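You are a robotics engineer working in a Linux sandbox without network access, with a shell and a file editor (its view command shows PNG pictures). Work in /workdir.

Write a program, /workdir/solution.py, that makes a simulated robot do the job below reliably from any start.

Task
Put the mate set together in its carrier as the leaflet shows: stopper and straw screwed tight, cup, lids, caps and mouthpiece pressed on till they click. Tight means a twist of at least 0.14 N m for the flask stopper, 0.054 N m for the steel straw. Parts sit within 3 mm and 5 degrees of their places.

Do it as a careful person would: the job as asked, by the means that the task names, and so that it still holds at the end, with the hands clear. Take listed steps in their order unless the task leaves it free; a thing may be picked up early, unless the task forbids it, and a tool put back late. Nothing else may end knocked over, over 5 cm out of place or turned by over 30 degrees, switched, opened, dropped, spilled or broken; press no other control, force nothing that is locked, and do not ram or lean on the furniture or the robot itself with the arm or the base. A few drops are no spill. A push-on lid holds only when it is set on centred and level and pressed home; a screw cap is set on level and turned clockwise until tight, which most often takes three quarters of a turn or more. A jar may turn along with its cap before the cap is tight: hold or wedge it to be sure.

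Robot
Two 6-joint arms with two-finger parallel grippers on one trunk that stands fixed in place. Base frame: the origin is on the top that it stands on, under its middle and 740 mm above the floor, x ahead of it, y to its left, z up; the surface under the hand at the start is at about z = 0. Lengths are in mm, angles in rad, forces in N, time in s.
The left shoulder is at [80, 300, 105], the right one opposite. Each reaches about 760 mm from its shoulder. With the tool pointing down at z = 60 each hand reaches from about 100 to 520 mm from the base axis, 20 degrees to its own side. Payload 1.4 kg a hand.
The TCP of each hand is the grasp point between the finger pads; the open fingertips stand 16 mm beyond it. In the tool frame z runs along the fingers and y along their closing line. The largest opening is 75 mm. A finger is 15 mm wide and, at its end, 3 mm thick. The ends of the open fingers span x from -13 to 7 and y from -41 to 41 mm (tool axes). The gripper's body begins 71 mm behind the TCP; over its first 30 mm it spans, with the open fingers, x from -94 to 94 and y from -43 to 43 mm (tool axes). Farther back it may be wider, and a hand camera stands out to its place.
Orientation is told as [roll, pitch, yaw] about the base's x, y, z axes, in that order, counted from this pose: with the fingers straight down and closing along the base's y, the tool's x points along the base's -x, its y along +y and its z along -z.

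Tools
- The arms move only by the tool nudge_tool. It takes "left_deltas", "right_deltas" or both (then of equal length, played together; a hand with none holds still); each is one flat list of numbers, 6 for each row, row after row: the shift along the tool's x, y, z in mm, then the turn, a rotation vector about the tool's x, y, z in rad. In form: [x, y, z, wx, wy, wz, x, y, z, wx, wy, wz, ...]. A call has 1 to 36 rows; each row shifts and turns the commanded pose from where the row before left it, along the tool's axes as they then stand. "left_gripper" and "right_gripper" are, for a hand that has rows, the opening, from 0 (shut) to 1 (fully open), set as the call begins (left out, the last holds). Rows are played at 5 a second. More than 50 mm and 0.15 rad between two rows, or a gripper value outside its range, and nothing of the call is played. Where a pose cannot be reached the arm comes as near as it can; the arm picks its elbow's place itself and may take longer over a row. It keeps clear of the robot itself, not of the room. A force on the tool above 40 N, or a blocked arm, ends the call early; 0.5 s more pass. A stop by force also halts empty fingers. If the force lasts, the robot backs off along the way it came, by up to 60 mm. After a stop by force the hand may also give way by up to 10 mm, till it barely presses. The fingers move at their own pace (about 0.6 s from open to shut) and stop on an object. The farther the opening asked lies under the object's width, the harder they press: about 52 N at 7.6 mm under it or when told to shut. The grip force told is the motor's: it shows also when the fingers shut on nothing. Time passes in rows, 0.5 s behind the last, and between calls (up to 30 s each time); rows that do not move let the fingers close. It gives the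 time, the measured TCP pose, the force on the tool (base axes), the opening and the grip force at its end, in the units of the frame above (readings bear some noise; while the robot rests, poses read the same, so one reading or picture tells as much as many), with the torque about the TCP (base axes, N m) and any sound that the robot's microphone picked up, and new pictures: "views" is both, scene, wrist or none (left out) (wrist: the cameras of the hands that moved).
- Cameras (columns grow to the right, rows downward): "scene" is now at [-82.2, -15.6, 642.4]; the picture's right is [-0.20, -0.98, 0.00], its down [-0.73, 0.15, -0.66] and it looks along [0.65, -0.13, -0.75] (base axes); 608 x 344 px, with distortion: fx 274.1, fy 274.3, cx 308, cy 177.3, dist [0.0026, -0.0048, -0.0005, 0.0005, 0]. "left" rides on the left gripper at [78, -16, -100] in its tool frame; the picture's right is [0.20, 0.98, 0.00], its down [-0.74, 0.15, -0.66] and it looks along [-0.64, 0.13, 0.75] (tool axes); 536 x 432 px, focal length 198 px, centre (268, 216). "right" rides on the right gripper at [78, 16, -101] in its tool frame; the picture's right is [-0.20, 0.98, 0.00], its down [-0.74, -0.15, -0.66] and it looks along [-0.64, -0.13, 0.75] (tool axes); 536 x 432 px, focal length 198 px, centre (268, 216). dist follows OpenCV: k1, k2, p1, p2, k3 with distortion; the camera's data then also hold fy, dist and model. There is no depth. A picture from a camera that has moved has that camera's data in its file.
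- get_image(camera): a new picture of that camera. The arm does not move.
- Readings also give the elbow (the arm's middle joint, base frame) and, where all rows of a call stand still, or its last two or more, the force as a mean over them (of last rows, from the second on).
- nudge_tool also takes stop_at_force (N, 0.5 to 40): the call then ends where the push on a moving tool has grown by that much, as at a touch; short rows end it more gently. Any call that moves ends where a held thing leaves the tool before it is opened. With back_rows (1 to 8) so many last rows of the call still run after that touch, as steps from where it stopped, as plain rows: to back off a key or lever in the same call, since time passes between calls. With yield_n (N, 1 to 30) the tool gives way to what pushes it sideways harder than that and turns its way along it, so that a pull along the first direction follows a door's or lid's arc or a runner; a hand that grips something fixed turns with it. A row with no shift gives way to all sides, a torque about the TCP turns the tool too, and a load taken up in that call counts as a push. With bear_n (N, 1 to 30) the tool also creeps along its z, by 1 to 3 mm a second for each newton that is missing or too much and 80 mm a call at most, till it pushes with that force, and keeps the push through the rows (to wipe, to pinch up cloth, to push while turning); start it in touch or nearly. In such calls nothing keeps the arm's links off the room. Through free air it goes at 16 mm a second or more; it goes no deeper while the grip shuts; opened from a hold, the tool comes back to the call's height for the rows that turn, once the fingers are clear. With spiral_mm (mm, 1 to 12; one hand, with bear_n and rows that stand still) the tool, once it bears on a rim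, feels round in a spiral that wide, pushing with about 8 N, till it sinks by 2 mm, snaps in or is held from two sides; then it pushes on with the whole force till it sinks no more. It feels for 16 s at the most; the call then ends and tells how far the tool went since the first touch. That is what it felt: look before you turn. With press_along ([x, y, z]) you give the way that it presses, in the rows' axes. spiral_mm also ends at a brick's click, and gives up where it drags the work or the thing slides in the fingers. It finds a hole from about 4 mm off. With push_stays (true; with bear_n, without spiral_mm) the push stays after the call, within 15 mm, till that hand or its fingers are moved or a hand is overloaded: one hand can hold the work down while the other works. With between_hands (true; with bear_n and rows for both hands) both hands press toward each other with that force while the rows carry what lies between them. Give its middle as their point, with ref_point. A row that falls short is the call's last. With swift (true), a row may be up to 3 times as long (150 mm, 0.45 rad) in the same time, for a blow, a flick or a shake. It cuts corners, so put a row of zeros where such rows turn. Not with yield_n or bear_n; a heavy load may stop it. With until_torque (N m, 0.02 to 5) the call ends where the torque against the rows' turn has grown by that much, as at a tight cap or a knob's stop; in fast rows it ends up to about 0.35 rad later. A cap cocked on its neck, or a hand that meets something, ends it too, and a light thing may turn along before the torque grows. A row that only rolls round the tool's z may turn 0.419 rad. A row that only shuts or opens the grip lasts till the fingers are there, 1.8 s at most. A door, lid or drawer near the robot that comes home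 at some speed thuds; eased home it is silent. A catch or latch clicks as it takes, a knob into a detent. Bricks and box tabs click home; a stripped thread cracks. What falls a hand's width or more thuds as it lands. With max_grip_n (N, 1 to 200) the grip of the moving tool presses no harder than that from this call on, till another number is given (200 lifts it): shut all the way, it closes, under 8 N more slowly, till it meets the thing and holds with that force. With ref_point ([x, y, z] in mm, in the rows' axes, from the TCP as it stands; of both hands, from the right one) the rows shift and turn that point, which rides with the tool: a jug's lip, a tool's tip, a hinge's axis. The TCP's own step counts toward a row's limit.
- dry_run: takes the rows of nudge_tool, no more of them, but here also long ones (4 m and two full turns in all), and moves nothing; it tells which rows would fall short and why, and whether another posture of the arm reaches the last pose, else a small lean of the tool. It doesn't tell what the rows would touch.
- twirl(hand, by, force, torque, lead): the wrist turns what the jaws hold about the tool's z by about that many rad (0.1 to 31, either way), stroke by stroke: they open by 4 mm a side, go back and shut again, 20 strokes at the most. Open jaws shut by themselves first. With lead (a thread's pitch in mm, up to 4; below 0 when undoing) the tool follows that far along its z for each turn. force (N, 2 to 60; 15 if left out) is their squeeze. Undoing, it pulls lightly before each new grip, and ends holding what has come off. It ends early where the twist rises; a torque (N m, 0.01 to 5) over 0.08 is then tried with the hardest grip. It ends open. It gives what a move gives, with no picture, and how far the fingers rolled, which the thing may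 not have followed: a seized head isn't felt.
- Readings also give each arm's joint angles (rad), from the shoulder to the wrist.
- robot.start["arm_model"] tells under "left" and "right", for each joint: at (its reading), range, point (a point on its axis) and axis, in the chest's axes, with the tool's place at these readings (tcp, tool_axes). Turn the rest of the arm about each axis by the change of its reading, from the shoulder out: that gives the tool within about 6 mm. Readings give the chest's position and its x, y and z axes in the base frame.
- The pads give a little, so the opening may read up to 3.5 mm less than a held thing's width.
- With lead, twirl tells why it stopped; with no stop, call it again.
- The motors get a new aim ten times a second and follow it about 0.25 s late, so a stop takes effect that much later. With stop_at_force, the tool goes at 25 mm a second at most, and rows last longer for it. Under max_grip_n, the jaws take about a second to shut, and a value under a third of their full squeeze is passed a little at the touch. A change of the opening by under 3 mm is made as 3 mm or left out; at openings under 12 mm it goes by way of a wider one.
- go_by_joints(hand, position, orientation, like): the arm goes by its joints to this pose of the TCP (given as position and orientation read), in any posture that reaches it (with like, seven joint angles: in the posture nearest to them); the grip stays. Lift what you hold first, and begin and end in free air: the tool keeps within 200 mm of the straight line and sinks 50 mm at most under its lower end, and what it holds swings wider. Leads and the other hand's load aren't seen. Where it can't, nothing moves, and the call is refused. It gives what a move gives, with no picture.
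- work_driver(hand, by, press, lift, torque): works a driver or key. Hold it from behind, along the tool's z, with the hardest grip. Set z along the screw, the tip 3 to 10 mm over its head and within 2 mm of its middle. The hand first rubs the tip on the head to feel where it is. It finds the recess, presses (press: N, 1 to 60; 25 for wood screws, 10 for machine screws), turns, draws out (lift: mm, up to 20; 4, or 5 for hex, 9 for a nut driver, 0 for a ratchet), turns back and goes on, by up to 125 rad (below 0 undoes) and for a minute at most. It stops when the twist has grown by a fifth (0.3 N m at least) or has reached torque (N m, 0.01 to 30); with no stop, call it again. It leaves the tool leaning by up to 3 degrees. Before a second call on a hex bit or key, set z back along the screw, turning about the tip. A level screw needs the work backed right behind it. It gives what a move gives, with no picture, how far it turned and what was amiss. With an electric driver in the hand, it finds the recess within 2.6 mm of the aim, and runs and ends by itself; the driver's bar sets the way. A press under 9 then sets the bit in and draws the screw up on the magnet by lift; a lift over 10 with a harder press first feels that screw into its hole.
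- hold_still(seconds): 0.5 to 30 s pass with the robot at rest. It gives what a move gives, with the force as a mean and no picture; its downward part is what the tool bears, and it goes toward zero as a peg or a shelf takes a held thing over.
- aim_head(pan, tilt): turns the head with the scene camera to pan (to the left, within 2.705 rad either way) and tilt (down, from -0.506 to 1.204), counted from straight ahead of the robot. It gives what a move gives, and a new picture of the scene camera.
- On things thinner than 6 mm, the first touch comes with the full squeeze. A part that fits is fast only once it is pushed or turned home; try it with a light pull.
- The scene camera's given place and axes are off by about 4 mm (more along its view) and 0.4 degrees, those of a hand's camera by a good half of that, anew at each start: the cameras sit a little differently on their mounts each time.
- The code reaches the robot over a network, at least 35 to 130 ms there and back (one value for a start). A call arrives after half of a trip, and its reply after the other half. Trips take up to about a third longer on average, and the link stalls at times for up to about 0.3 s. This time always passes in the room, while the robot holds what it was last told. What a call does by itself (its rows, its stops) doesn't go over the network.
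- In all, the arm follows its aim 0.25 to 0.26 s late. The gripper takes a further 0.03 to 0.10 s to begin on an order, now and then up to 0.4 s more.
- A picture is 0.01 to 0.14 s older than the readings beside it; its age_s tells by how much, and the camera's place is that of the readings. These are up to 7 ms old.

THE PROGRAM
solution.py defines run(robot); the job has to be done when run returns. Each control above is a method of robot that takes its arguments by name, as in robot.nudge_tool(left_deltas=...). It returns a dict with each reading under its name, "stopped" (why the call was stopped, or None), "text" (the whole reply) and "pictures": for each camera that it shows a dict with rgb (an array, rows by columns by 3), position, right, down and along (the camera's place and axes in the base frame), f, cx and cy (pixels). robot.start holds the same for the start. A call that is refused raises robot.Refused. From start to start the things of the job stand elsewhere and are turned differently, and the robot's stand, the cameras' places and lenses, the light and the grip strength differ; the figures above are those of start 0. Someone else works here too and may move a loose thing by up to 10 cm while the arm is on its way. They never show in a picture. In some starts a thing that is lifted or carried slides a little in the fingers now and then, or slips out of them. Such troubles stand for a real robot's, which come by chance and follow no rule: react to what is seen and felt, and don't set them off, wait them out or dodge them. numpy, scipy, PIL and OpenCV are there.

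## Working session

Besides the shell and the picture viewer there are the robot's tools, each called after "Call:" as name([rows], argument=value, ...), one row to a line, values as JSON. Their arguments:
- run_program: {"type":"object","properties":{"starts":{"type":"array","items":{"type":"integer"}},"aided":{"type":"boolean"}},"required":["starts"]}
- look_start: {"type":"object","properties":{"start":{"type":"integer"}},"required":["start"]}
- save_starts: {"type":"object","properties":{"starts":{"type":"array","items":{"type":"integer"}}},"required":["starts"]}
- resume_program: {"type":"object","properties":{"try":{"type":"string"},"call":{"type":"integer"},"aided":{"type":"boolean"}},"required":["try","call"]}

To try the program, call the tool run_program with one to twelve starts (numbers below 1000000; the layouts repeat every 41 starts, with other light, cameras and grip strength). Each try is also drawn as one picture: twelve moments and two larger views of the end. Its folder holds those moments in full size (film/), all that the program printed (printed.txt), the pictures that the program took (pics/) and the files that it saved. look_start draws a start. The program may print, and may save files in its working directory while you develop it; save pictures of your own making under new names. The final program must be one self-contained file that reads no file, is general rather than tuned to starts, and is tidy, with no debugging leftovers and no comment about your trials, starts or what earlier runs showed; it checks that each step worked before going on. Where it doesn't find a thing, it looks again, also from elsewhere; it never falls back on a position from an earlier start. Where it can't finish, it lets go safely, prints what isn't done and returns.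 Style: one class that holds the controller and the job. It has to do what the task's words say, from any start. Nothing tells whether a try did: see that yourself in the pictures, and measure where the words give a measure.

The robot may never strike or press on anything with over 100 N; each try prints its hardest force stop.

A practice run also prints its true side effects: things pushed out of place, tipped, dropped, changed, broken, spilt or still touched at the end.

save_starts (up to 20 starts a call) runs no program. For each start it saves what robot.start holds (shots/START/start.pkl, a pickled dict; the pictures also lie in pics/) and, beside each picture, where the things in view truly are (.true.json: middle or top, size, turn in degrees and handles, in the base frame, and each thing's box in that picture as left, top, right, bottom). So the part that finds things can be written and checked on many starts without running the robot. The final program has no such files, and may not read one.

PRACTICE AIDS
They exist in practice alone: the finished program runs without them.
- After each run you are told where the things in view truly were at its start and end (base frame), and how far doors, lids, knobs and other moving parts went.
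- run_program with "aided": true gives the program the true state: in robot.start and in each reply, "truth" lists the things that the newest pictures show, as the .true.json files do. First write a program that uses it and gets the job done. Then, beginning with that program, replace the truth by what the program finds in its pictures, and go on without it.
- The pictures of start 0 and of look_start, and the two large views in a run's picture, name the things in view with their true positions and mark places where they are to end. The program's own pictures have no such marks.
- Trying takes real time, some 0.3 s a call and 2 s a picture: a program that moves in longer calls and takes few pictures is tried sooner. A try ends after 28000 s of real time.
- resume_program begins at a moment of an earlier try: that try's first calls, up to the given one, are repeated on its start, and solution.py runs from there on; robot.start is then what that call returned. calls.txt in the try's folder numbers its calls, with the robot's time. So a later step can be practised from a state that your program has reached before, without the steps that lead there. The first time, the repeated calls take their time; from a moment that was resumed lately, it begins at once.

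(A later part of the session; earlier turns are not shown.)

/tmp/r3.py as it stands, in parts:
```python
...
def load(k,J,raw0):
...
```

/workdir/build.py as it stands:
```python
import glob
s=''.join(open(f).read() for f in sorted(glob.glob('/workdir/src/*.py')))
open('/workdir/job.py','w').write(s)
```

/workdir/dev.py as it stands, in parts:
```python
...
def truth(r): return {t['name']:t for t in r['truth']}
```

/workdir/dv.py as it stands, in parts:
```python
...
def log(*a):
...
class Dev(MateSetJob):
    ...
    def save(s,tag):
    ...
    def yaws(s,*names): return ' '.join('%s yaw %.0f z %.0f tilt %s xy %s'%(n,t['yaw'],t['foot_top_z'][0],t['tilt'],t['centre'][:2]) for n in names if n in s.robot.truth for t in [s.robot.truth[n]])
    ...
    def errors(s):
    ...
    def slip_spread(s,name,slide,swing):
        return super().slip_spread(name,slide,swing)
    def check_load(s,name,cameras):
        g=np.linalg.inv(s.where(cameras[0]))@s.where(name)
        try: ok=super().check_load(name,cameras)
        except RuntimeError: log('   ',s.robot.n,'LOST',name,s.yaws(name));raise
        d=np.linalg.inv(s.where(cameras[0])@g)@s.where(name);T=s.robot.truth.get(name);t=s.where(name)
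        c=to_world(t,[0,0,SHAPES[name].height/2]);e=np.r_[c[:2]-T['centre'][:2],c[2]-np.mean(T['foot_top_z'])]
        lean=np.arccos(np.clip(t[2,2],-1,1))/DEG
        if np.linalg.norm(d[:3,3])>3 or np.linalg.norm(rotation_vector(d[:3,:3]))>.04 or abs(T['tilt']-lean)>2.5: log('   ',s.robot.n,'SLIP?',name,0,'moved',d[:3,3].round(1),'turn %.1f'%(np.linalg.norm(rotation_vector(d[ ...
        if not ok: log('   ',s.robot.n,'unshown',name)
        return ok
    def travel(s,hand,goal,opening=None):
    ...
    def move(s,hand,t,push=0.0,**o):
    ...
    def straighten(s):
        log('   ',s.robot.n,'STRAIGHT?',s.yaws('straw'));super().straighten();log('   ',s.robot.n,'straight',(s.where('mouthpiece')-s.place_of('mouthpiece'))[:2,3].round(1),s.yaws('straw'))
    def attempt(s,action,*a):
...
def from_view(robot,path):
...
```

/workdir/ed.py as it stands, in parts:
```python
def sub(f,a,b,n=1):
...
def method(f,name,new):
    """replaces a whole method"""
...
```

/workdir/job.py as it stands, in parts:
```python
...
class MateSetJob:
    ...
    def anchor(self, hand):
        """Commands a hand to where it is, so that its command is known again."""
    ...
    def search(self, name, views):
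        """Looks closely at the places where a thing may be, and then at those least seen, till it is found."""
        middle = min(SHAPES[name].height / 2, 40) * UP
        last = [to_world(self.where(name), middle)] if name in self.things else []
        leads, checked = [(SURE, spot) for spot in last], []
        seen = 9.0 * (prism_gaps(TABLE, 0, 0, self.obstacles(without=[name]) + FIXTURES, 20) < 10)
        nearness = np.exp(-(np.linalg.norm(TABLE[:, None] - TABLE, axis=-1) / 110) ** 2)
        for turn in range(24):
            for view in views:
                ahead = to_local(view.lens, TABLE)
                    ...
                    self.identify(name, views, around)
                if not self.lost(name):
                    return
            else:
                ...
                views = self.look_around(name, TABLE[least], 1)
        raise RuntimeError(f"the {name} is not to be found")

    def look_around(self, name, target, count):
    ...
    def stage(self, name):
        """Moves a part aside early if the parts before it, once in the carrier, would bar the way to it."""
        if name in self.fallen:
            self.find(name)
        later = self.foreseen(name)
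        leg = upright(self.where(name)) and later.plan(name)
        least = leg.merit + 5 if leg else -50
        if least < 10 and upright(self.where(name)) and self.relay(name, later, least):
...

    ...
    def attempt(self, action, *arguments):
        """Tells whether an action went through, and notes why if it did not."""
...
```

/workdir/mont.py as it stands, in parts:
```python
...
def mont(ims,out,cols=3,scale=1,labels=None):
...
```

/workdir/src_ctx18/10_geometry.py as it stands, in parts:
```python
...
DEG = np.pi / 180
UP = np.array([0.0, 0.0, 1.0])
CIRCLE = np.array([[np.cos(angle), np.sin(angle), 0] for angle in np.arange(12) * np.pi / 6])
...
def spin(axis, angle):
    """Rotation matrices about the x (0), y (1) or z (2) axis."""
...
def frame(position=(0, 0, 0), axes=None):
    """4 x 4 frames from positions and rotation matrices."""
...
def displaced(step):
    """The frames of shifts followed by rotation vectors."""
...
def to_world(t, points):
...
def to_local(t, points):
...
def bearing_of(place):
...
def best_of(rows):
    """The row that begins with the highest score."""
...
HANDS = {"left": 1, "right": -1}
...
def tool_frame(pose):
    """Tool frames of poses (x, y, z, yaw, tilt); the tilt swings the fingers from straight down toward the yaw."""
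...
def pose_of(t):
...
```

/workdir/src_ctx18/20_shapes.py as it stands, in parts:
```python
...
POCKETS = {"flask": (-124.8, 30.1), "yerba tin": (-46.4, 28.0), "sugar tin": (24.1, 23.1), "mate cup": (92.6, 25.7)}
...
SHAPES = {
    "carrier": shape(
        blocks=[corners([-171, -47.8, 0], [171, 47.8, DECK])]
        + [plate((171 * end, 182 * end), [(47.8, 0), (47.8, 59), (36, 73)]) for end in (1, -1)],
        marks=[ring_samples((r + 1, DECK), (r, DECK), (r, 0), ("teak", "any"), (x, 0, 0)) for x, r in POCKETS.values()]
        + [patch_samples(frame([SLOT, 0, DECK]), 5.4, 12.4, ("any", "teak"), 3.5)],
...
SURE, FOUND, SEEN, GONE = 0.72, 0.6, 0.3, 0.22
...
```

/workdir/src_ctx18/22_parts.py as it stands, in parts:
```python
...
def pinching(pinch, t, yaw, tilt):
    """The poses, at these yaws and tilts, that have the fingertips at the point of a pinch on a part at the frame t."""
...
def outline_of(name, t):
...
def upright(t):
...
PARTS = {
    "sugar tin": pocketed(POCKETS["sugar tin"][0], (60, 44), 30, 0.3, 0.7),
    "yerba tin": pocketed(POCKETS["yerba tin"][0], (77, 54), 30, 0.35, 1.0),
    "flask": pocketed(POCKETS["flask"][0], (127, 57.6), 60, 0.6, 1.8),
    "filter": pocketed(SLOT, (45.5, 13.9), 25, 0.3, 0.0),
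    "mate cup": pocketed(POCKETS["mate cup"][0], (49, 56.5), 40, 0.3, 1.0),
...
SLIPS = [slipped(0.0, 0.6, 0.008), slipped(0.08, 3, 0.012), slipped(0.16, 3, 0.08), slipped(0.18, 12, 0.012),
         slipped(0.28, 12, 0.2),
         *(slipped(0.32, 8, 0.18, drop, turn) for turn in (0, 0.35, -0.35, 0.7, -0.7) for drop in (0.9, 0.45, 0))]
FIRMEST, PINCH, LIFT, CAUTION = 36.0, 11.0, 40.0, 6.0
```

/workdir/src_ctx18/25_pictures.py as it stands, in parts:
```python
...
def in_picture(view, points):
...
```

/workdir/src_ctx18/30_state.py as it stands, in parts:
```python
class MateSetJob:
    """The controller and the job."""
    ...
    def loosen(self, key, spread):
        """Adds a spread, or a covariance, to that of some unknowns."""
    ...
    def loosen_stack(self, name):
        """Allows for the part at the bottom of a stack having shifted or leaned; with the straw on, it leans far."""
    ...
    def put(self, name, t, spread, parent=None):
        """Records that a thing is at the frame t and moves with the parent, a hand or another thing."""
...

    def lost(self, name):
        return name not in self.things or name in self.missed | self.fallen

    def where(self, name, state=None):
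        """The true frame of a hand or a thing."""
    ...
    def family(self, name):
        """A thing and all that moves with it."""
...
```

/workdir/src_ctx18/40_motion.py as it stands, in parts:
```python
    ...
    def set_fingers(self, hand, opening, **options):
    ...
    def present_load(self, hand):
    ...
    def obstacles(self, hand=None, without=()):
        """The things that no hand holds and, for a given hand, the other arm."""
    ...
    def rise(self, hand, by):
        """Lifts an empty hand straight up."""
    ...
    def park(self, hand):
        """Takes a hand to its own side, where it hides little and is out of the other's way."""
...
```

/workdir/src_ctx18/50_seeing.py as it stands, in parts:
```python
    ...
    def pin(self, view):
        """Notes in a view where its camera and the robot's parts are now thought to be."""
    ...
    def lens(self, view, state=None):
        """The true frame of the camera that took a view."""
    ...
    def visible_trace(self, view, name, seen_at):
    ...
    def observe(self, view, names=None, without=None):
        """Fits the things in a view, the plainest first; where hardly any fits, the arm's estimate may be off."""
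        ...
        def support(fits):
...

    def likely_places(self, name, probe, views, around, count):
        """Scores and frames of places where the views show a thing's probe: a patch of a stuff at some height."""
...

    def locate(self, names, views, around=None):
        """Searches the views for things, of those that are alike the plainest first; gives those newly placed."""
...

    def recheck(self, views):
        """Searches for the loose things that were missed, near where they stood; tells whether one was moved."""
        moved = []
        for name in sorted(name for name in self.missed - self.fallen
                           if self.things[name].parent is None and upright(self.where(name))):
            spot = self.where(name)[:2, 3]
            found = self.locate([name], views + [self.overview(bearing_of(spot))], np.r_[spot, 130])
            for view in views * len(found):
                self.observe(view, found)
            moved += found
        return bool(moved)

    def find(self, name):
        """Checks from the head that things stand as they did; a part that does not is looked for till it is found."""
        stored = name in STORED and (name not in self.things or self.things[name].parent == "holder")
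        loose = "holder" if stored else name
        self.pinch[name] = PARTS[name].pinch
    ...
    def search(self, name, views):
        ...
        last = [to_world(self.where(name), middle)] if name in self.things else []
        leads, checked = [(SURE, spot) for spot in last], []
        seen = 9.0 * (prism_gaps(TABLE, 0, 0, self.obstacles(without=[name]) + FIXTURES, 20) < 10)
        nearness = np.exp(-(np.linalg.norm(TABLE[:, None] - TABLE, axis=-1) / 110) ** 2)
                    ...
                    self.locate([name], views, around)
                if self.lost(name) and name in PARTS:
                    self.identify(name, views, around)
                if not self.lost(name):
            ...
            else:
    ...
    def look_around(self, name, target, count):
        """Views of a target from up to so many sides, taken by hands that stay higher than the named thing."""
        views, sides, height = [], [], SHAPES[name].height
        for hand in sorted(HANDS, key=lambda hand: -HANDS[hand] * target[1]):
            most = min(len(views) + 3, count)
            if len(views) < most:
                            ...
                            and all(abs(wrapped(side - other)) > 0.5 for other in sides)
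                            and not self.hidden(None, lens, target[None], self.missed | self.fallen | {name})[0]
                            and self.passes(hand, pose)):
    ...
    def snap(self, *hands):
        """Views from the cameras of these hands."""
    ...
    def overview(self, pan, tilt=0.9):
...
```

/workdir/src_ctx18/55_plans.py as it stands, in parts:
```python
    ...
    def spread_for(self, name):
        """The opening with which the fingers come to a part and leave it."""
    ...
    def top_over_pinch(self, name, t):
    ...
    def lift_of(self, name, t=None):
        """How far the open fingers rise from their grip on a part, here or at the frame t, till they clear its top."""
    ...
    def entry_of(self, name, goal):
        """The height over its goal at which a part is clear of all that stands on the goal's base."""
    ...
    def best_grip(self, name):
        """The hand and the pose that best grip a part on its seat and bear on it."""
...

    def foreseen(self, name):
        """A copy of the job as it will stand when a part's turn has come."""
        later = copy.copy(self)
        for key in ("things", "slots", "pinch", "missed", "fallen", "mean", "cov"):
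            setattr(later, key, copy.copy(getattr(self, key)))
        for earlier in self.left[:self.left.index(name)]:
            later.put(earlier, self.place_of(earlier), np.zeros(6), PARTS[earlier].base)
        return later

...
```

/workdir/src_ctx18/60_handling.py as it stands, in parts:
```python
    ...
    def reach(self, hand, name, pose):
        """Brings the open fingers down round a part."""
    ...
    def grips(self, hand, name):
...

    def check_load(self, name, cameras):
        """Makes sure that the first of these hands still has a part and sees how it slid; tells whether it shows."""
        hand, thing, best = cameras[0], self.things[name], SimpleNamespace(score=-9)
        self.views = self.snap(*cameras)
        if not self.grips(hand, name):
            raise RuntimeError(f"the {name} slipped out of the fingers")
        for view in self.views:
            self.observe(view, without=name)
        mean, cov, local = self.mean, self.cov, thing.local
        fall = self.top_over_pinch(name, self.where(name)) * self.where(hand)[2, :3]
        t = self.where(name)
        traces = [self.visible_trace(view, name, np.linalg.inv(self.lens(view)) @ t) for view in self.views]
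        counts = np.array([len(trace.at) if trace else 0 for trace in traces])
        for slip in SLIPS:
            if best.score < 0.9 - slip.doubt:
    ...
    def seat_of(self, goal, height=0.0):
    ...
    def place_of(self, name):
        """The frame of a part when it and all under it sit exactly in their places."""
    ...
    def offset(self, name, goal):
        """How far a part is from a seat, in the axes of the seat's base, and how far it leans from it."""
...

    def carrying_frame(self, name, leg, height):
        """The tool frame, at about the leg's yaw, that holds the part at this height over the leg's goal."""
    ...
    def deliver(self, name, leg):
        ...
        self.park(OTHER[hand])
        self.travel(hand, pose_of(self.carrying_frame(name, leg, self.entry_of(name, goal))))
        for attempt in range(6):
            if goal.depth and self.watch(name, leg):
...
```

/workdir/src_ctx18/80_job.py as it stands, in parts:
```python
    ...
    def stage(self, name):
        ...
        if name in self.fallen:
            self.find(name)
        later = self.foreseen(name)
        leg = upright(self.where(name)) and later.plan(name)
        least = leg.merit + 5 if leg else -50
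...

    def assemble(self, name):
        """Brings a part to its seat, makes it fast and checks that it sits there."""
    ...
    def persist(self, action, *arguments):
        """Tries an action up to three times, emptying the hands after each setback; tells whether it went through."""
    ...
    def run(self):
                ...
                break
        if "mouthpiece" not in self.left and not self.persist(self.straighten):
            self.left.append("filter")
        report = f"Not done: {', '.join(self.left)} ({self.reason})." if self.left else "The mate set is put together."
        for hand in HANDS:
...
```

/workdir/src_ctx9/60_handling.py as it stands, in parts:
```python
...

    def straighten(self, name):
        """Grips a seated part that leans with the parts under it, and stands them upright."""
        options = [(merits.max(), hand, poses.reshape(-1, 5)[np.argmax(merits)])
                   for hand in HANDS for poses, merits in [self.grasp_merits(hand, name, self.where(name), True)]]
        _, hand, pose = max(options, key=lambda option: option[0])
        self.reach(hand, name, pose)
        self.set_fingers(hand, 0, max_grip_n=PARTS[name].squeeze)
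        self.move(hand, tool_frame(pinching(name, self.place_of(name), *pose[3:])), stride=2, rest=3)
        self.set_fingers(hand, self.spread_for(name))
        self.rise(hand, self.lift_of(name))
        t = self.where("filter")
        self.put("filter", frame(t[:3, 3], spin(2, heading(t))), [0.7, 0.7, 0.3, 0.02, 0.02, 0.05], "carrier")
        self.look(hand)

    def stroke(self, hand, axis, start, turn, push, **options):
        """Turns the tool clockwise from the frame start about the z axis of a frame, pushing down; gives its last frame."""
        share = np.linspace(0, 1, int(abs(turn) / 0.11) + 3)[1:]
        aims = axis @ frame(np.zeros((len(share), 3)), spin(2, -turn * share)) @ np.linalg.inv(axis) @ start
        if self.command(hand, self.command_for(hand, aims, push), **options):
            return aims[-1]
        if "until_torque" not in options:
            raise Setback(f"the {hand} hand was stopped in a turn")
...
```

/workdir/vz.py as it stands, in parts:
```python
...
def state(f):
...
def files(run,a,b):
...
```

View /tmp/m.png

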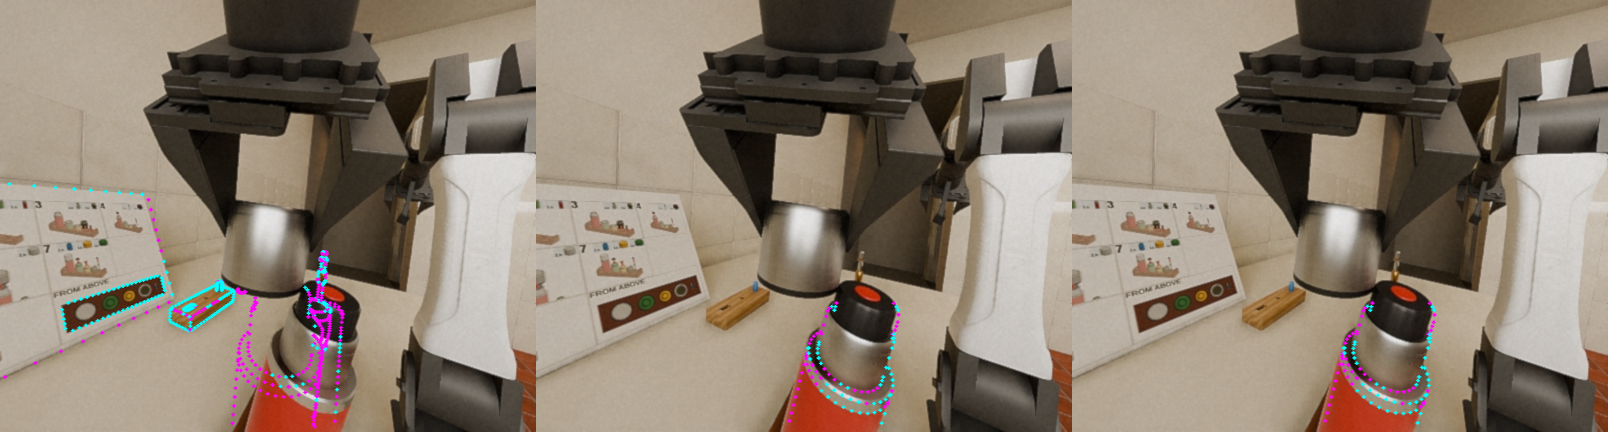

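```bash
cd /workdir && grep -n "def rough_step" -A26 src/25_pictures.py; cat > /tmp/r4.py <<'E'
import sys; sys.path.insert(0,'/tmp')
from r3 import *
f=files('049_start433',701,701)[0];raw0=pickle.load(open(f,'rb'))[1]
for k in('744_left','749_left','754_left','776_scene','781_left'):
  for sp in ([2,2,1,.12,.12,0],[4,4,4,.12,.12,0],[6,6,5,.15,.15,0]):
    o=[]
    for seed in range(3):
        J,_=state(f);J.rng=np.random.default_rng(seed)
        v=load('742_left',J,raw0);J.observe(v,without='steel cup')
        if 'scene' in k:
            load('775_left',J,raw0);v=load(k,J,pickle.load(open([g for g in files('049_start433',680,700) if 'scene' in g][0],'rb'))[1])
        else: v=load(k,J,raw0)
        F=J.observe(v,without='steel cup');s0=F['flask'].support
        J.loosen('flask',sp);F=J.observe(v,['flask']);g=F['flask'];t=np.linalg.inv(J.place_of('flask'))@v.lens@g.seen_at
        o.append('%.2f>%.2f%s %s %.0fdeg'%(s0,g.support,'!'*int(not g.good),t[:3,3].round(0),np.arccos(t[2,2])/DEG))
    print(k,sp[:4],' | '.join(o))
E
python /tmp/r4.py
```

```text
144:def rough_step(view, trace, spread, rng):
145-    """The shift and turn, likely under the covariance spread, that best lays a trace on the picture's edges."""
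146-    values, vectors = np.linalg.eigh(spread)
147-    root = vectors * np.sqrt(np.maximum(values, 0))
148-    _, reach, axes = np.linalg.svd(np.einsum("ni,nij->nj", trace.normal, trace.rates) @ root, full_matrices=False)
149-    root, reach = root @ axes.T, reach / np.sqrt(len(trace.at)) + 1e-6
150-    blur, weight = max(reach[0] / 4, 1.0), 3 * min(len(trace.at), 40) ** 0.7
151-    tries = np.r_[np.zeros((1, 6)), 1.3 * rng.normal(size=(int(np.clip(150 * reach[0], 40, 1500)), 6))]
152-    for _ in range(int(np.log(blur) / np.log(1.35)) + 4):
153-        places = trace.at + np.einsum("nij,kj->kni", trace.rates, tries @ root.T)
154-        match = edge_scores(*blurred(view, trace, blur), trace, places, 0.8 + blur).mean(1)
155-        score = weight * match - 0.5 * (tries ** 2).sum(1)
156-        best = tries[np.argsort(-score)[:12]]
157-        tries = np.r_[best, np.repeat(best, 20, 0) + rng.normal(size=(240, 6)) * np.minimum(0.7 * blur / reach, 0.6)]
158-        blur = max(blur / 1.35, 0.8)
159-    return root @ best[0]
160-
161-
162-def nearest_edges(view, trace, reach):
163-    """Offsets along the normals to the best edges near a trace, and how far each can be trusted."""
164-    offsets = np.arange(-reach - 1, reach + 1.1, 0.5)
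165-    places = trace.at + offsets[:, None, None] * trace.normal
166-    along = trace.normal[:, ::-1] * [1, -1]
167-    light = sum(sampled(view.light, places + k * along) for k in (-1, 0, 1)) / 3
168-    colours = 255 * light ** (1 / GAMMA)
169-    slope = np.linalg.norm(colours[2:] - colours[:-2], axis=-1)
170-    clear = slope ** 2 / (slope ** 2 + (3 + 0.012 * colours[1:-1].sum(-1)) ** 2)
744_left [2, 2, 1, 0.12] 0.16>0.51! [ 3. -3.  0.] 8deg | 0.15>0.48! [ 2. -3. -0.] 8deg | 0.15>0.49! [ 2. -3. -0.] 8deg
744_left [4, 4, 4, 0.12] 0.16>0.59 [2. 3. 2.] 10deg | 0.15>0.51! [-1.  3.  2.] 10deg | 0.15>0.43! [0. 6. 2.] 11deg
744_left [6, 6, 5, 0.15] 0.16>0.42! [2. 7. 4.] 12deg | 0.15>0.45! [-3.  7.  5.] 12deg | 0.15>0.43! [-1.  6.  3.] 12deg
749_left [2, 2, 1, 0.12] 0.19>0.31! [ 1. -1. -0.] 13deg | 0.18>0.30! [ 1. -1. -0.] 14deg | 0.19>0.31! [ 1. -0.  0.] 14deg
749_left [4, 4, 4, 0.12] 0.19>0.31! [1. 1. 0.] 14deg | 0.18>0.30! [ 1. -0.  0.] 14deg | 0.19>0.31! [2. 1. 0.] 14deg
749_left [6, 6, 5, 0.15] 0.19>0.36! [-3.  7.  6.] 17deg | 0.18>0.37! [-4.  7.  6.] 17deg | 0.19>0.34! [-2.  7.  6.] 17deg
754_left [2, 2, 1, 0.12] 0.21>0.25! [ 1. -2.  0.] 14deg | 0.21>0.26! [ 1. -2. -0.] 15deg | 0.18>0.25! [ 1. -2.  0.] 15deg
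754_left [4, 4, 4, 0.12] 0.21>0.28! [ 0. -1.  0.] 15deg | 0.21>0.29! [ 0. -1. -0.] 15deg | 0.18>0.26! [-0. -3.  5.] 15deg
754_left [6, 6, 5, 0.15] 0.21>0.26! [2. 8. 4.] 18deg | 0.21>0.29! [3. 8. 3.] 18deg | 0.18>0.33! [1. 8. 5.] 18degTraceback (most recent call last):
  File "/tmp/r4.py", line 14, in <module>
    J.loosen('flask',sp);F=J.observe(v,['flask']);g=F['flask'];t=np.linalg.inv(J.place_of('flask'))@v.lens@g.seen_at
                                                    ~^^^^^^^^^
KeyError: 'flask'
```

```bash
cd /workdir && python - <<'E'
import glob,cv2
from mont import mont
K=sorted(glob.glob('runs/048_start433/pics/*.png'),key=lambda k:int(k.split('/')[-1].split('_')[0]))
n=lambda k:int(k.split('/')[-1].split('_')[0])
print(' '.join(k.split('/')[-1][:-4].replace('_left','L').replace('_right','R').replace('_scene','S') for k in K if 740<n(k)<1075))
S=[k for k in K if 'scene' in k and 720<n(k)<1075][:12]
mont([cv2.imread(k)[120:280,280:480,::-1] for k in S],'/tmp/m.png',6,1.5,[n(k) for k in S])
E
```

```text
742L 744L 749L 754L 759L 764L 770L 773L 775L 776S 781L 786L 791L 796L 801L 805L 807L 808S 813L 818L 823L 828L 833L 836L 838L 839S 844L 849L 854L 859L 864L 867L 869L 870S 875L 880L 885L 890L 895L 898L 900L 901S 906L 911L 916L 921L 926L 929L 933L 934S 937L 938S 941L 948L 950S 951S 954S 955S 957R 959R 963L 964S 967L 968S 972L 975L 978L 980L 981S 985L 990L 995L 1000L 1005L 1009L 1011L 1012S 1017L 1022L 1027L 1037S 1038S 1041S 1042S 1045R 1047R 1049R 1051S 1052S 1054R 1056R 1059R 1062R 1065R 1069L 1072R 1074R
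```

View /tmp/m.png

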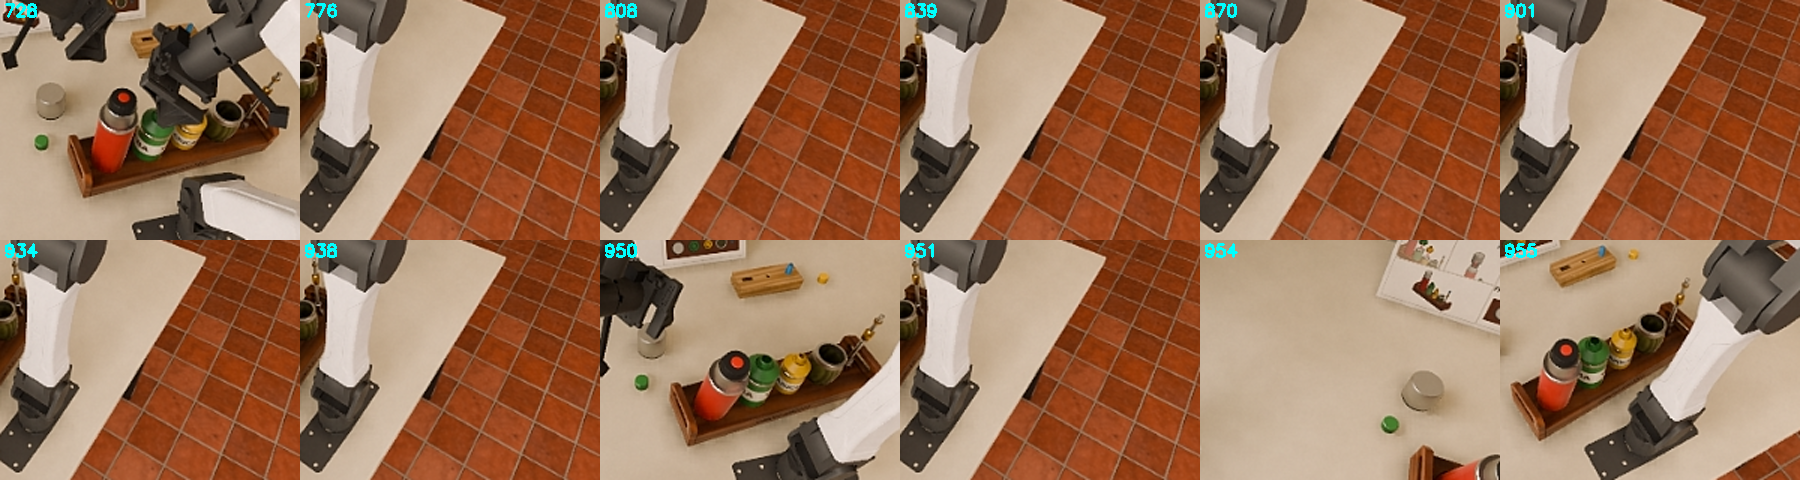

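```bash
cd /workdir && cat ed.py; grep -n "^POCKETS\|^SLOT\|DECK" src/20_shapes.py | head -5; grep -n "^def displaced" -A6 src/10_geometry.py; grep -n "^def standing" -A4 src/10_geometry.py; grep -n "^def best_of" -A4 src/*.py; grep -n "straighten\|foreseen" mock.py dv.py exp_*.py | cut -c1-140
```

```text
def sub(f,a,b,n=1):
    import glob
    f=glob.glob('/workdir/src/%s*'%f)[0];s=open(f).read();assert s.count(a)>=1,(f,a);assert n==0 or s.count(a)==n,(f,a,s.count(a));open(f,'w').write(s.replace(a,b))
def method(f,name,new):
    """replaces a whole method"""
    import glob,re
    f=glob.glob('/workdir/src/%s*'%f)[0];s=open(f).read()
    m=re.search(r'^    def %s\(.*?(?=^    def |^    # ---|^def |\Z)'%name,s,re.S|re.M);assert m,name
    old=m.group(0);tail=old[len(old.rstrip('\n')):]
    open(f,'w').write(s[:m.start()]+(new.strip('\n')+tail if new.strip() else '')+s[m.end():])
130:DECK, SLOT = 36.1, 146.5
131:POCKETS = {"flask": (-124.8, 30.1), "yerba tin": (-46.4, 28.0), "sugar tin": (24.1, 23.1), "mate cup": (92.6, 25.7)}
136:        blocks=[corners([-171, -47.8, 0], [171, 47.8, DECK])]
138:        marks=[ring_samples((r + 1, DECK), (r, DECK), (r, 0), ("teak", "any"), (x, 0, 0)) for x, r in POCKETS.values()]
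139:        + [patch_samples(frame([SLOT, 0, DECK]), 5.4, 12.4, ("any", "teak"), 3.5)],
54:def displaced(step):
55-    """The frames of shifts followed by rotation vectors."""
56-    return frame(step[..., :3], Rotation.from_rotvec(step[..., 3:]).as_matrix())
57-
58-
59-def rotation_vector(axes):
60-    return Rotation.from_matrix(axes).as_rotvec()
50:def standing(x, y, yaw=0.0):
51-    return frame([x, y, 0], spin(2, yaw))
52-
53-
54-def displaced(step):
src/10_geometry.py:88:def best_of(rows):
src/10_geometry.py-89-    """The row that begins with the highest score."""
src/10_geometry.py-90-    return max(rows, key=lambda row: row[0])
src/10_geometry.py-91-
src/10_geometry.py-92-
dv.py:120:    def straighten(s):
dv.py:121:        log('   ',s.robot.n,'STRAIGHT?',s.yaws('straw'));super().straighten();log('   ',s.robot.n,'straight',(s.where('mouthpiece'
```

```bash
cd /workdir && grep -h -A1 "STRAIGHT?" runs/045*/log.txt | grep -v "^--" | cut -c1-90 | head -12; grep -n "^def behind_shape" -A24 src/*.py | cut -d- -f3- | cut -c1-150
```

```text
    828 STRAIGHT? straw yaw -35 z 58 tilt 0 xy [241.0, -55.0]
    831 straight [0.1 0.4] straw yaw -35 z 58 tilt 0 xy [241.0, -55.0]
    780 STRAIGHT? straw yaw -11 z 58 tilt 0 xy [176.0, 68.0]
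    782 straight [-0.1  0. ] straw yaw -11 z 58 tilt 0 xy [176.0, 68.0]
    1099 STRAIGHT? straw yaw 9 z 58 tilt 0 xy [235.0, 96.0]
    1102 straight [-0.  -0.8] straw yaw 9 z 58 tilt 0 xy [235.0, 96.0]
    781 STRAIGHT? straw yaw -83 z 58 tilt 0 xy [253.0, -356.0]
    784 straight [0.3 0.9] straw yaw -83 z 58 tilt 0 xy [253.0, -356.0]
    886 STRAIGHT? straw yaw -29 z 58 tilt 0 xy [197.0, -66.0]
    888 straight [0.  0.1] straw yaw -29 z 58 tilt 0 xy [197.0, -66.0]
    914 STRAIGHT? straw yaw -13 z 58 tilt 0 xy [104.0, 21.0]
    916 straight [ 1.  -0.1] straw yaw -13 z 58 tilt 0 xy [104.0, 21.0]
src/20_shapes.py:231:def behind_shape(form, eye, points):
    """Whether a shape hides the points from the eye; all in the shape's frame."""
    hidden = np.zeros(len(points), bool)
    for planes in form.solids:
        hidden |= behind_planes(planes, eye, points)
    if len(form.profile):
        (r0, z0), (r1, z1) = form.profile[:-1].T, form.profile[1:].T
        rise = np.where(z1 == z0, 1e-3, z1 - z0)
        ray = (points - eye)[:, :, None]
        radius, growth = r0 + (eye[2] - z0) * (r1 - r0) / rise, ray[:, 2] * (r1 - r0) / rise
        a = ray[:, 0] ** 2 + ray[:, 1] ** 2 - growth ** 2 + 1e-9
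        b = ray[:, 0] * eye[0] + ray[:, 1] * eye[1] - radius * growth
        root = b ** 2 - a * (eye[0] ** 2 + eye[1] ** 2 - radius ** 2)
        for sign in (1, -1):
            share = (sign * np.sqrt(np.abs(root)) - b) / a
            part = (eye[2] + share * ray[:, 2] - z0) / rise
            hidden |= ((root > 0) & (share > 0) & (share < 1) & (part >= 0) & (part <= 1)).any(1)
    return hidden
```

```bash
cd /workdir && for d in runs/045*; do awk '/STRAIGHT\?/{a=$1} / straight /{print a,$1; exit}' $d/log.txt | while read a b; do echo -n "$(awk -v a=$a -v b=$b '$1>a && $1<=b && /views/' $d/replies.txt | wc -l)/$((b-a)) "; done; done; echo; grep -h -c "STRAIGHT?" runs/04[245]*/log.txt | sort | uniq -c; grep -h " straight " runs/04[245]*/log.txt | grep -o "tilt [0-9]*" | sort | uniq -c
```

```text
0/3 0/2 0/3 0/3 0/2 0/2 0/4 0/4 0/4 0/3 0/3 0/3 
     36 1
     36 tilt 0
```

```bash
cd /workdir && python - <<'E'
from ed import *
# --- state: copy helper
sub('30','''    def lost(self, name):''','''    def twin(self):
        """A copy of the job whose estimate can be changed apart from this one."""
        twin = copy.copy(self)
        for key in ("things", "slots", "pinch", "missed", "fallen", "mean", "cov"):
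            setattr(twin, key, copy.copy(getattr(self, key)))
        return twin

    def lost(self, name):''')
method('55','foreseen','''
    def foreseen(self, name):
        """A copy of the job as it will stand when a part's turn has come."""
        later = self.twin()
        for earlier in self.left[:self.left.index(name)]:
            later.put(earlier, self.place_of(earlier), np.zeros(6), PARTS[earlier].base)
        return later
''')
# --- seeing: shared guess fitting
sub('50','''    def likely_places(self''','''    def best_guess(self, name, views, guesses):
        """Fits a part from guesses of doubt, frame on its parent and spread; keeps the best and gives its support."""
        thing, mean, cov, best = self.things[name], self.mean, self.cov, SimpleNamespace(score=-9)
        traces = [self.visible_trace(view, name, np.linalg.inv(self.lens(view)) @ self.where(name)) for view in views]
        counts = np.array([len(trace.at) if trace else 0 for trace in traces])
        for doubt, local, spread in guesses:
            if best.score < 0.9 - doubt:
                self.mean, self.cov, thing.local = mean, cov.copy(), local
                self.loosen(name, spread)
                fits = [self.observe(view, [name]).get(name) for view in views]
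                shares = [fit.support * min(1.15 * fit.count / (count + 1), 1) if fit else 0
                          for fit, count in zip(fits, counts)]
                score = np.average(shares, weights=np.sqrt(counts) + 1e-6) - doubt
                if score > best.score:
                    best = SimpleNamespace(score=score, support=max(shares), state=(self.mean, self.cov, local))
        self.mean, self.cov, thing.local = best.state
        for view in views:
            self.pin(view)
        return best.support

    def likely_places(self''')
method('60','check_load','''
    def check_load(self, name, cameras):
        """Makes sure that the first of these hands still has a part and sees how it slid; tells whether it shows."""
        hand, local = cameras[0], self.things[name].local
        self.views = self.snap(*cameras)
        if not self.grips(hand, name):
            raise RuntimeError(f"the {name} slipped out of the fingers")
        for view in self.views:
            self.observe(view, without=name)
        fall = self.top_over_pinch(name, self.where(name)) * self.where(hand)[2, :3]
        guesses = [(slip.doubt, frame(PINCH * UP, spin(1, slip.turn)) @ frame(-PINCH * UP - slip.drop * fall) @ local,
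                    self.slip_spread(name, slip.slide, slip.swing)) for slip in SLIPS]
        return self.best_guess(name, self.views, guesses) > 0.5
''')
sub('50','''    def locate(self''','''    def refit(self, name, views):
        """Places a lost part on its seat, upright or leaning, if the present views bear that out."""
        part, trial = PARTS[name], self.twin()
        trial.put(name, self.seat_of(part), np.zeros(6), part.base)
        guesses = [(0.3 * np.linalg.norm(lean), part.seat @ displaced(np.r_[0, 0, part.rest / 2, lean]),
                    [3, 3, 2 + part.rest / 2, 0.05, 0.05, 0]) for lean in LEANS]
        if trial.best_guess(name, views, guesses) > 0.65:
            vars(self).update(vars(trial))
            self.missed.discard(name)

    def locate(self''')
method('50','recheck','''
    def recheck(self, views):
        """Searches for the things that were missed, near where they stood; tells whether one was moved."""
        moved = []
        for name in sorted(name for name in self.missed - self.fallen if upright(self.where(name))):
            spot, parent = self.where(name)[:2, 3], self.things[name].parent
            if parent is None:
                self.loosen(name, [3, 3, 0, 0, 0, 3 / SHAPES[name].radius * bool(SHAPES[name].blocks)])
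                moved += self.locate([name], views + [self.overview(bearing_of(spot))], np.r_[spot, 130])
                for view in views:
                    self.observe(view, [name])
            elif parent == "carrier" and name in POCKETS and not self.askew(name):
                self.refit(name, views + [self.overview(bearing_of(spot))])
                moved += [name] * self.askew(name)
        return bool(moved)
''')
sub('50','''        leads, checked = [(SURE, spot) for spot in last], []
''','''        seats = [to_world(self.seat_of(PARTS[name]), middle)] if name in self.fallen else []
        leads, checked = [(SURE, spot) for spot in last] + [(SEEN, spot) for spot in seats], []
''')
sub('50','''                if self.lost(name) and name in PARTS:
                    self.identify''','''                if self.lost(name) and views and any(np.linalg.norm(spot[:2] - around[:2]) < 40 for spot in seats):
                    self.refit(name, views[-1:])
                if self.lost(name) and name in PARTS:
                    self.identify''')
sub('50','''        views, sides, height = [], [], SHAPES[name].height
''','''        views, sides, height = [], [], SHAPES[name].height
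        ignored = self.missed | self.fallen | set(self.family(name))
''')
sub('50','''self.missed | self.fallen | {name})[0]''','''ignored)[0]''')
sub('22','''FIRMEST, PINCH''','''LEANS = np.r_[np.zeros((1, 3)), 0.13 * CIRCLE[::2], 0.26 * CIRCLE]
FIRMEST, PINCH''')
# --- handling
sub('60','''    def carrying_frame(self''','''    def askew(self, name):
        return bool(self.offset(name, PARTS[name])[1] > 0.1)

    def carrying_frame(self''')
sub('60','''        self.travel(hand, pose_of(self.carrying_frame(name, leg, self.entry_of(name, goal))))
''','''        hovers = frame(np.arange(0, 21, 5)[:, None] * UP) @ self.carrying_frame(name, leg, self.entry_of(name, goal))
        room = self.room(hand, hovers, self.opening[hand], self.obstacles(hand), self.present_load(hand), 28)
        self.travel(hand, pose_of(hovers[np.argmax(room)]))
''')
method('60','straighten','''
    def straighten(self, name):
        """Makes sure that a part stands upright in the carrier; if it leans, stands it up by the top of its stack."""
        top = best_of((outline_of(member, self.where(member))[:, 2].max(), member)
                      for member in self.family(name) if member not in self.left)[1]
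        pinch = self.pinch[top]
        for _ in range(5):
            self.loosen_stack(name)
            middle = (self.where(name)[:3, 3] + 2 * to_world(self.where(top), pinch.point)) / 3
            self.recheck(self.look_around(name, middle, 2)[-1:])
            if np.linalg.norm(to_world(self.where(top) - self.place_of(top), pinch.point)[:2]) < 3.5:
                return
            hand, pose = self.best_grip(top)
            self.reach(hand, top, pose)
            self.set_fingers(hand, 0, max_grip_n=PARTS[top].squeeze)
            self.move(hand, tool_frame(pinching(pinch, self.place_of(top), *pose[3:])), stride=2, rest=3)
            self.put(name, self.place_of(name), [0.5, 0.5, 0.3, 0.02, 0.02, 0.05 * (name == "filter")], "carrier")
            self.set_fingers(hand, self.spread_for(top))
            self.rise(hand, self.lift_of(top))
        raise RuntimeError(f"the {name} leans")
''')
# --- job
sub('80','''            self.find(name)
            if name in self.fastened or''','''            self.find(name)
            self.tidy()
            if name in self.fastened or''')
sub('80','''    def assemble(self''','''    def tidy(self):
        """Stands up the parts that have come to lean in their pockets."""
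        for name in POCKETS:
            if name not in self.left and self.askew(name):
                self.straighten(name)

    def inspect(self):
        """Looks over the finished set and stands up what leans."""
        self.straighten("filter")
        for hand in HANDS:
            self.park(hand)
        self.observe(self.overview(bearing_of(self.where("carrier")[:2, 3])))
        self.recheck([])
        self.tidy()

    def assemble(self''')
sub('80','''        if "mouthpiece" not in self.left and not self.persist(self.straighten):
            self.left.append("filter")
''','''        if not self.left and not self.persist(self.inspect):
            self.left.append("standing all upright")
''')
E
grep -n "^CIRCLE\|CIRCLE =" src/*.py; grep -n "^def to_world" -A3 src/10_geometry.py; grep -n "^def frame" -A8 src/10_geometry.py; python build.py; sed -i "s/def straighten(s):/def straighten(s,name):/; s/log('   ',s.robot.n,'STRAIGHT?',s.yaws('straw'));super().straighten();log('   ',s.robot.n,'straight',(s.where('mouthpiece')-s.place_of('mouthpiece'))\[:2,3\].round(1),s.yaws('straw'))/top={'filter':'straw'}.get(name,name);log('   ',s.robot.n,'STRAIGHT?',s.yaws(top));super().straighten(name);log('   ',s.robot.n,'straight',(s.offset(name,PARTS[name])[1]\/DEG).round(1),s.yaws(top))/" dv.py; sed -n 120,121p dv.py
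```

```text
src/10_geometry.py:20:CIRCLE = np.array([[np.cos(angle), np.sin(angle), 0] for angle in np.arange(12) * np.pi / 6])
63:def to_world(t, points):
64-    return np.asarray(points, float) @ t[:3, :3].T + t[:3, 3]
65-
66-
40:def frame(position=(0, 0, 0), axes=None):
41-    """4 x 4 frames from positions and rotation matrices."""
42-    position = np.asarray(position, float)
43-    t = np.zeros(position.shape[:-1] + (4, 4))
44-    t[..., :3, :3] = np.eye(3) if axes is None else axes
45-    t[..., :3, 3] = position
46-    t[..., 3, 3] = 1
47-    return t
48-
    def straighten(s,name):
        top={'filter':'straw'}.get(name,name);log('   ',s.robot.n,'STRAIGHT?',s.yaws(top));super().straighten(name);log('   ',s.robot.n,'straight',(s.offset(name,PARTS[name])[1]/DEG).round(1),s.yaws(top))
```

```bash
cd /workdir && python - <<'E'
from ed import *
sub('80','''        if not self.left and not self.persist(self.inspect):
            self.left.append("standing all upright")
        report = f"Not done: {', '.join(self.left)} ({self.reason})." if self.left else "The mate set is put together."
''','''        if not self.left and self.persist(self.inspect):
            report = "The mate set is put together."
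        else:
            report = f"Not done: {', '.join(self.left) or 'the last check'} ({self.reason})."
''')
E
python build.py; cat > /tmp/r4.py <<'E'
import sys; sys.path.insert(0,'/tmp')
from r3 import *
f=files('049_start433',701,701)[0];raw0=pickle.load(open(f,'rb'))[1];rawS=pickle.load(open([g for g in files('049_start433',680,700) if 'scene' in g][0],'rb'))[1]
for ks in(['744_left'],['749_left'],['754_left'],['775_left','776_scene'],['781_left'],['937_left','938_scene'],['948_left','950_scene']):
    o=[]
    for seed in range(2):
        J,_=state(f);J.rng=np.random.default_rng(seed)
        v=load('742_left',J,raw0);J.observe(v,without='steel cup')
        V=[load(k,J,raw0 if 'left' in k else rawS) for k in ks]
        for v in V: J.observe(v,without='steel cup')
        m='flask' in J.missed;J.missed.add('flask');t0=time.time()
        bg=MateSetJob.best_guess
        def spy(s,*a): r=bg(s,*a);o.append('%.2f'%r);return r
        MateSetJob.best_guess=spy;J.refit('flask',V);MateSetJob.best_guess=bg
        p,l=J.offset('flask',PARTS['flask']);o.append('%s %s %s %.0fdeg %.1fs |'%(m,J.lost('flask'),p.round(0),l/DEG,time.time()-t0))
    print(ks,*o)
E
python /tmp/r4.py
```

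```text
['744_left'] 0.71 True False [-0.  2.  5.] 10deg 0.6s | 0.71 True False [-0.  2.  5.] 10deg 0.6s |
['749_left'] 0.66 True False [ 1. -1.  6.] 13deg 0.6s | 0.65 True False [ 1. -1.  6.] 13deg 0.6s |
['754_left'] 0.71 True False [-1.  1.  8.] 14deg 0.7s | 0.71 True False [-1.  1.  7.] 14deg 0.7s |
['775_left', '776_scene'] 0.80 True False [ 0. -1.  6.] 15deg 1.2s | 0.79 True False [ 0. -1.  6.] 15deg 1.2s |
['781_left'] 0.77 False False [-1. -2.  7.] 14deg 0.7s | 0.77 True False [-1. -2.  7.] 14deg 0.6s |
['937_left', '938_scene'] 0.76 True False [ 4. -8. -1.] 9deg 1.0s | 0.76 True False [ 4. -8. -1.] 9deg 1.0s |
['948_left', '950_scene'] 0.74 True False [ 4. -9. -1.] 9deg 1.0s | 0.71 True False [ 4. -9. -1.] 10deg 0.9s |
```

```bash
cd /workdir && python - <<'E'
from ed import *
sub('50','''        guesses = [(0.3 * np.linalg.norm(lean), part.seat @ displaced(np.r_[0, 0, part.rest / 2, lean]),
                    [3, 3, 2 + part.rest / 2, 0.05, 0.05, 0]) for lean in LEANS]
''','''        guesses = [(0.3 * lean, part.seat @ displaced(np.r_[(part.rest / 2 + lean * SHAPES[name].radius) * UP, turn]),
                    [3, 3, 2 + part.rest / 2, 0.05, 0.05, 0]) for lean, turn in LEANS]
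''')
sub('22','''LEANS = np.r_[np.zeros((1, 3)), 0.13 * CIRCLE[::2], 0.26 * CIRCLE]
''','''LEANS = [(lean, lean * axis) for lean, step in ((0, 12), (0.13, 2), (0.26, 1)) for axis in CIRCLE[::step]]
''')
E
python build.py; python /tmp/r4.py; cat > /tmp/r5.py <<'E'
import sys,collections; sys.path.insert(0,'/workdir')
from vz import *
from multiprocessing import Pool
def one(f):
    J,v=state(f);out=[];rng=np.random.default_rng(1)
    if 'carrier' not in J.things: return []
    J.observe(v)
    for name,part in PARTS.items():
        if name not in J.things or part.base not in J.things: continue
        if part.base!='carrier' and part.base in J.left: continue
        c=to_local(v.lens,to_world(J.seat_of(part),[[0,0,SHAPES[name].height/2]]))
        if not in_picture(v,c)[0] or (v.camera in HANDS and c[0,2]>330): continue
        if J.things[name].parent in HANDS: continue
        seated=J.things[name].parent==part.base
        if v.camera=='scene' and not(seated and name in POCKETS): continue
        K=J.twin();K.missed.add(name);r=[]
        bg=MateSetJob.best_guess
        def spy(s,*a): x=bg(s,*a);r.append(x);return x
        MateSetJob.best_guess=spy;K.refit(name,[v]);MateSetJob.best_guess=bg
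        out.append((name,seated,v.camera=='scene',r[0],not K.lost(name),K.offset(name,part)[1],f))
    return out
if __name__=='__main__':
    F=sorted(glob.glob('runs/04[245]*/s[0-9]*.pkl'));F=list(np.random.default_rng(0).choice(F,500,replace=False))
    R=sum(Pool(os.cpu_count()).map(one,F,4),[]);pickle.dump(R,open('/tmp/r5.pkl','wb'))
    for name in PARTS:
        e=[r for r in R if r[0]==name and not r[1]];s=[r for r in R if r[0]==name and r[1] and not r[2]];h=[r for r in R if r[0]==name and r[1] and r[2]]
        print('%-11s empty n %3d found %2d | seated n %3d found %3d false lean %d | head n %3d found %3d false lean %d'%(name,len(e),sum(r[4] for r in e),len(s),sum(r[4] for r in s),sum(r[4] and r[5]>.1 for r in s),len(h),sum(r[4] for r in h),sum(r[4] and r[5]>.1 for r in h)))
E
nproc; OMP_NUM_THREADS=1 timeout 550 python /tmp/r5.py
```

```text
['744_left'] 0.71 True False [-0.  2.  5.] 10deg 0.6s | 0.72 True False [-1.  2.  5.] 10deg 0.6s |
['749_left'] 0.72 True False [-0.  0.  9.] 13deg 0.6s | 0.72 True False [-0.  1.  9.] 13deg 0.7s |
['754_left'] 0.66 True False [ 0. -1.  8.] 14deg 0.7s | 0.67 True False [ 0. -1.  8.] 14deg 0.7s |
['775_left', '776_scene'] 0.79 True False [ 0. -2.  7.] 15deg 1.2s | 0.79 True False [ 0. -2.  7.] 15deg 1.2s |
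['781_left'] 0.80 False False [-1. -2.  8.] 13deg 0.7s | 0.80 True False [-1. -2.  8.] 13deg 0.7s |
['937_left', '938_scene'] 0.76 True False [ 4. -8. -1.] 9deg 1.0s | 0.76 True False [ 4. -8. -1.] 9deg 1.0s |
['948_left', '950_scene'] 0.74 True False [ 4. -9. -1.] 9deg 1.0s | 0.71 True False [ 4. -9. -1.] 10deg 1.0s |
2
sugar tin   empty n   5 found  0 | seated n 195 found 138 false lean 2 | head n  18 found   1 false lean 0
yerba tin   empty n  20 found  0 | seated n 169 found 114 false lean 0 | head n  17 found   8 false lean 0
flask       empty n  33 found  0 | seated n 135 found 121 false lean 0 | head n  15 found  14 false lean 0
filter      empty n  27 found  3 | seated n 139 found 121 false lean 34 | head n   0 found   0 false lean 0
mate cup    empty n  57 found  1 | seated n 142 found 129 false lean 0 | head n  11 found   8 false lean 0
straw       empty n  15 found  1 | seated n 115 found 107 false lean 4 | head n   0 found   0 false lean 0
stopper     empty n  27 found  1 | seated n 102 found  44 false lean 11 | head n   0 found   0 false lean 0
yellow lid  empty n 129 found  1 | seated n  71 found  71 false lean 1 | head n   0 found   0 false lean 0
green lid   empty n 110 found  0 | seated n  53 found  52 false lean 1 | head n   0 found   0 false lean 0
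steel cup   empty n  95 found  3 | seated n  29 found  26 false lean 0 | head n   0 found   0 false lean 0
mouthpiece  empty n  30 found  0 | seated n  19 found  15 false lean 1 | head n   0 found   0 false lean 0
yellow cap  empty n  31 found  4 | seated n  19 found  19 false lean 3 | head n   0 found   0 false lean 0
green cap   empty n  33 found  8 | seated n   1 found   1 false lean 0 | head n   0 found   0 false lean 0
```

```bash
cd /workdir && python - <<'E'
from ed import *
sub('50','''        seats = [to_world(self.seat_of(PARTS[name]), middle)] if name in self.fallen else []
        leads, checked = [(SURE, spot) for spot in last] + [(SEEN, spot) for spot in seats], []
''','''        leads, checked = [(SURE, spot) for spot in last], []
''')
sub('50','''                if self.lost(name) and views and any(np.linalg.norm(spot[:2] - around[:2]) < 40 for spot in seats):
                    self.refit(name, views[-1:])
''','')
sub('50','''        raise RuntimeError(f"the {name} is not to be found")
''','''        if name in self.fallen:
            self.refit(name, self.look_around(name, to_world(self.seat_of(PARTS[name]), middle), 1))
        if self.lost(name):
            raise RuntimeError(f"the {name} is not to be found")
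''')
sub('50','''"""Looks closely at the places where a thing may be, and then at those least seen, till it is found."""''','''"""Looks closely at the places where a thing may be, at those least seen and at its seat, till it is found."""''')
sub('50','''"""Places a lost part on its seat, upright or leaning, if the present views bear that out."""''','''"""Places a lost part on its seat, upright or leaning, if the present views bear that out and it is news."""''')
sub('50','''        if trial.best_guess(name, views, guesses) > 0.65:
''','''        found = views and trial.best_guess(name, views, guesses) > 0.65
        if found and (name in self.fallen or self.askew(name) or trial.askew(name)):
''')
sub('50','''            elif parent == "carrier" and name in POCKETS and not self.askew(name):
                self.refit(name, views + [self.overview(bearing_of(spot))])
                moved += [name] * self.askew(name)
''','''            elif parent == "carrier" and name in POCKETS:
                known = self.askew(name)
                self.refit(name, views + [self.overview(bearing_of(spot))])
                moved += [name] * (self.askew(name) and not known)
''')
E
python build.py; awk 'length>120' job.py | wc -l; python mock.py smoke | cut -c1-120 | tail -2; timeout 500 python mock.py 3 | tail -5 | cut -c1-200
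cat > exp_433.py <<'E'
import sys,os
os.environ['OMP_NUM_THREADS']='1'
sys.path.insert(0,'/workdir')
from dv import *
def run(robot):
    J=from_view(robot,'/workdir/runs/049_start433/s0701_left.pkl')
    for h in HANDS: J.anchor(h)
    J.survey=lambda:None;J.stage=lambda name:None
    log('start',J.errors(),J.yaws('flask','steel cup','stopper'))
    leg=SimpleNamespace(hand='left',place=np.array([201.49,-177.63,212.63,-1.28,0.8]),goal=PARTS['steel cup'])
    try:
        if not J.attempt(J.press,'steel cup',leg): print('Setback',J.reason);J.attempt(J.recover)
        J.run()
    except Exception: log(traceback.format_exc());print(traceback.format_exc()[-250:])
    log('END',J.errors(),'| left',J.left,'|',' '.join('%s t%s'%(n,t['tilt']) for n,t in J.robot.truth.items() if t['tilt']>1));J.save('end')
E
```

```text
0
    12 identify flask 1 views [(67, 0, 0), (25, 90, 17), (-1, 90, -71)]  

3 The mate set is put together.
    sti:R5/13 yti:L2/11 ffl:L6/14 ffi:R3/13 mcu:L3/14 sst:R4/13 (r2.0) sst:R6/13 (l1.6h) yli:R4/13 gli:L2/10 scu:L6/8 mmo:R4/13 yca:R2/14 gca:R4/13 270 2609 calls 10s
```

```bash
cd /workdir && cp exp_433.py solution.py
```

```text
(no output)
```

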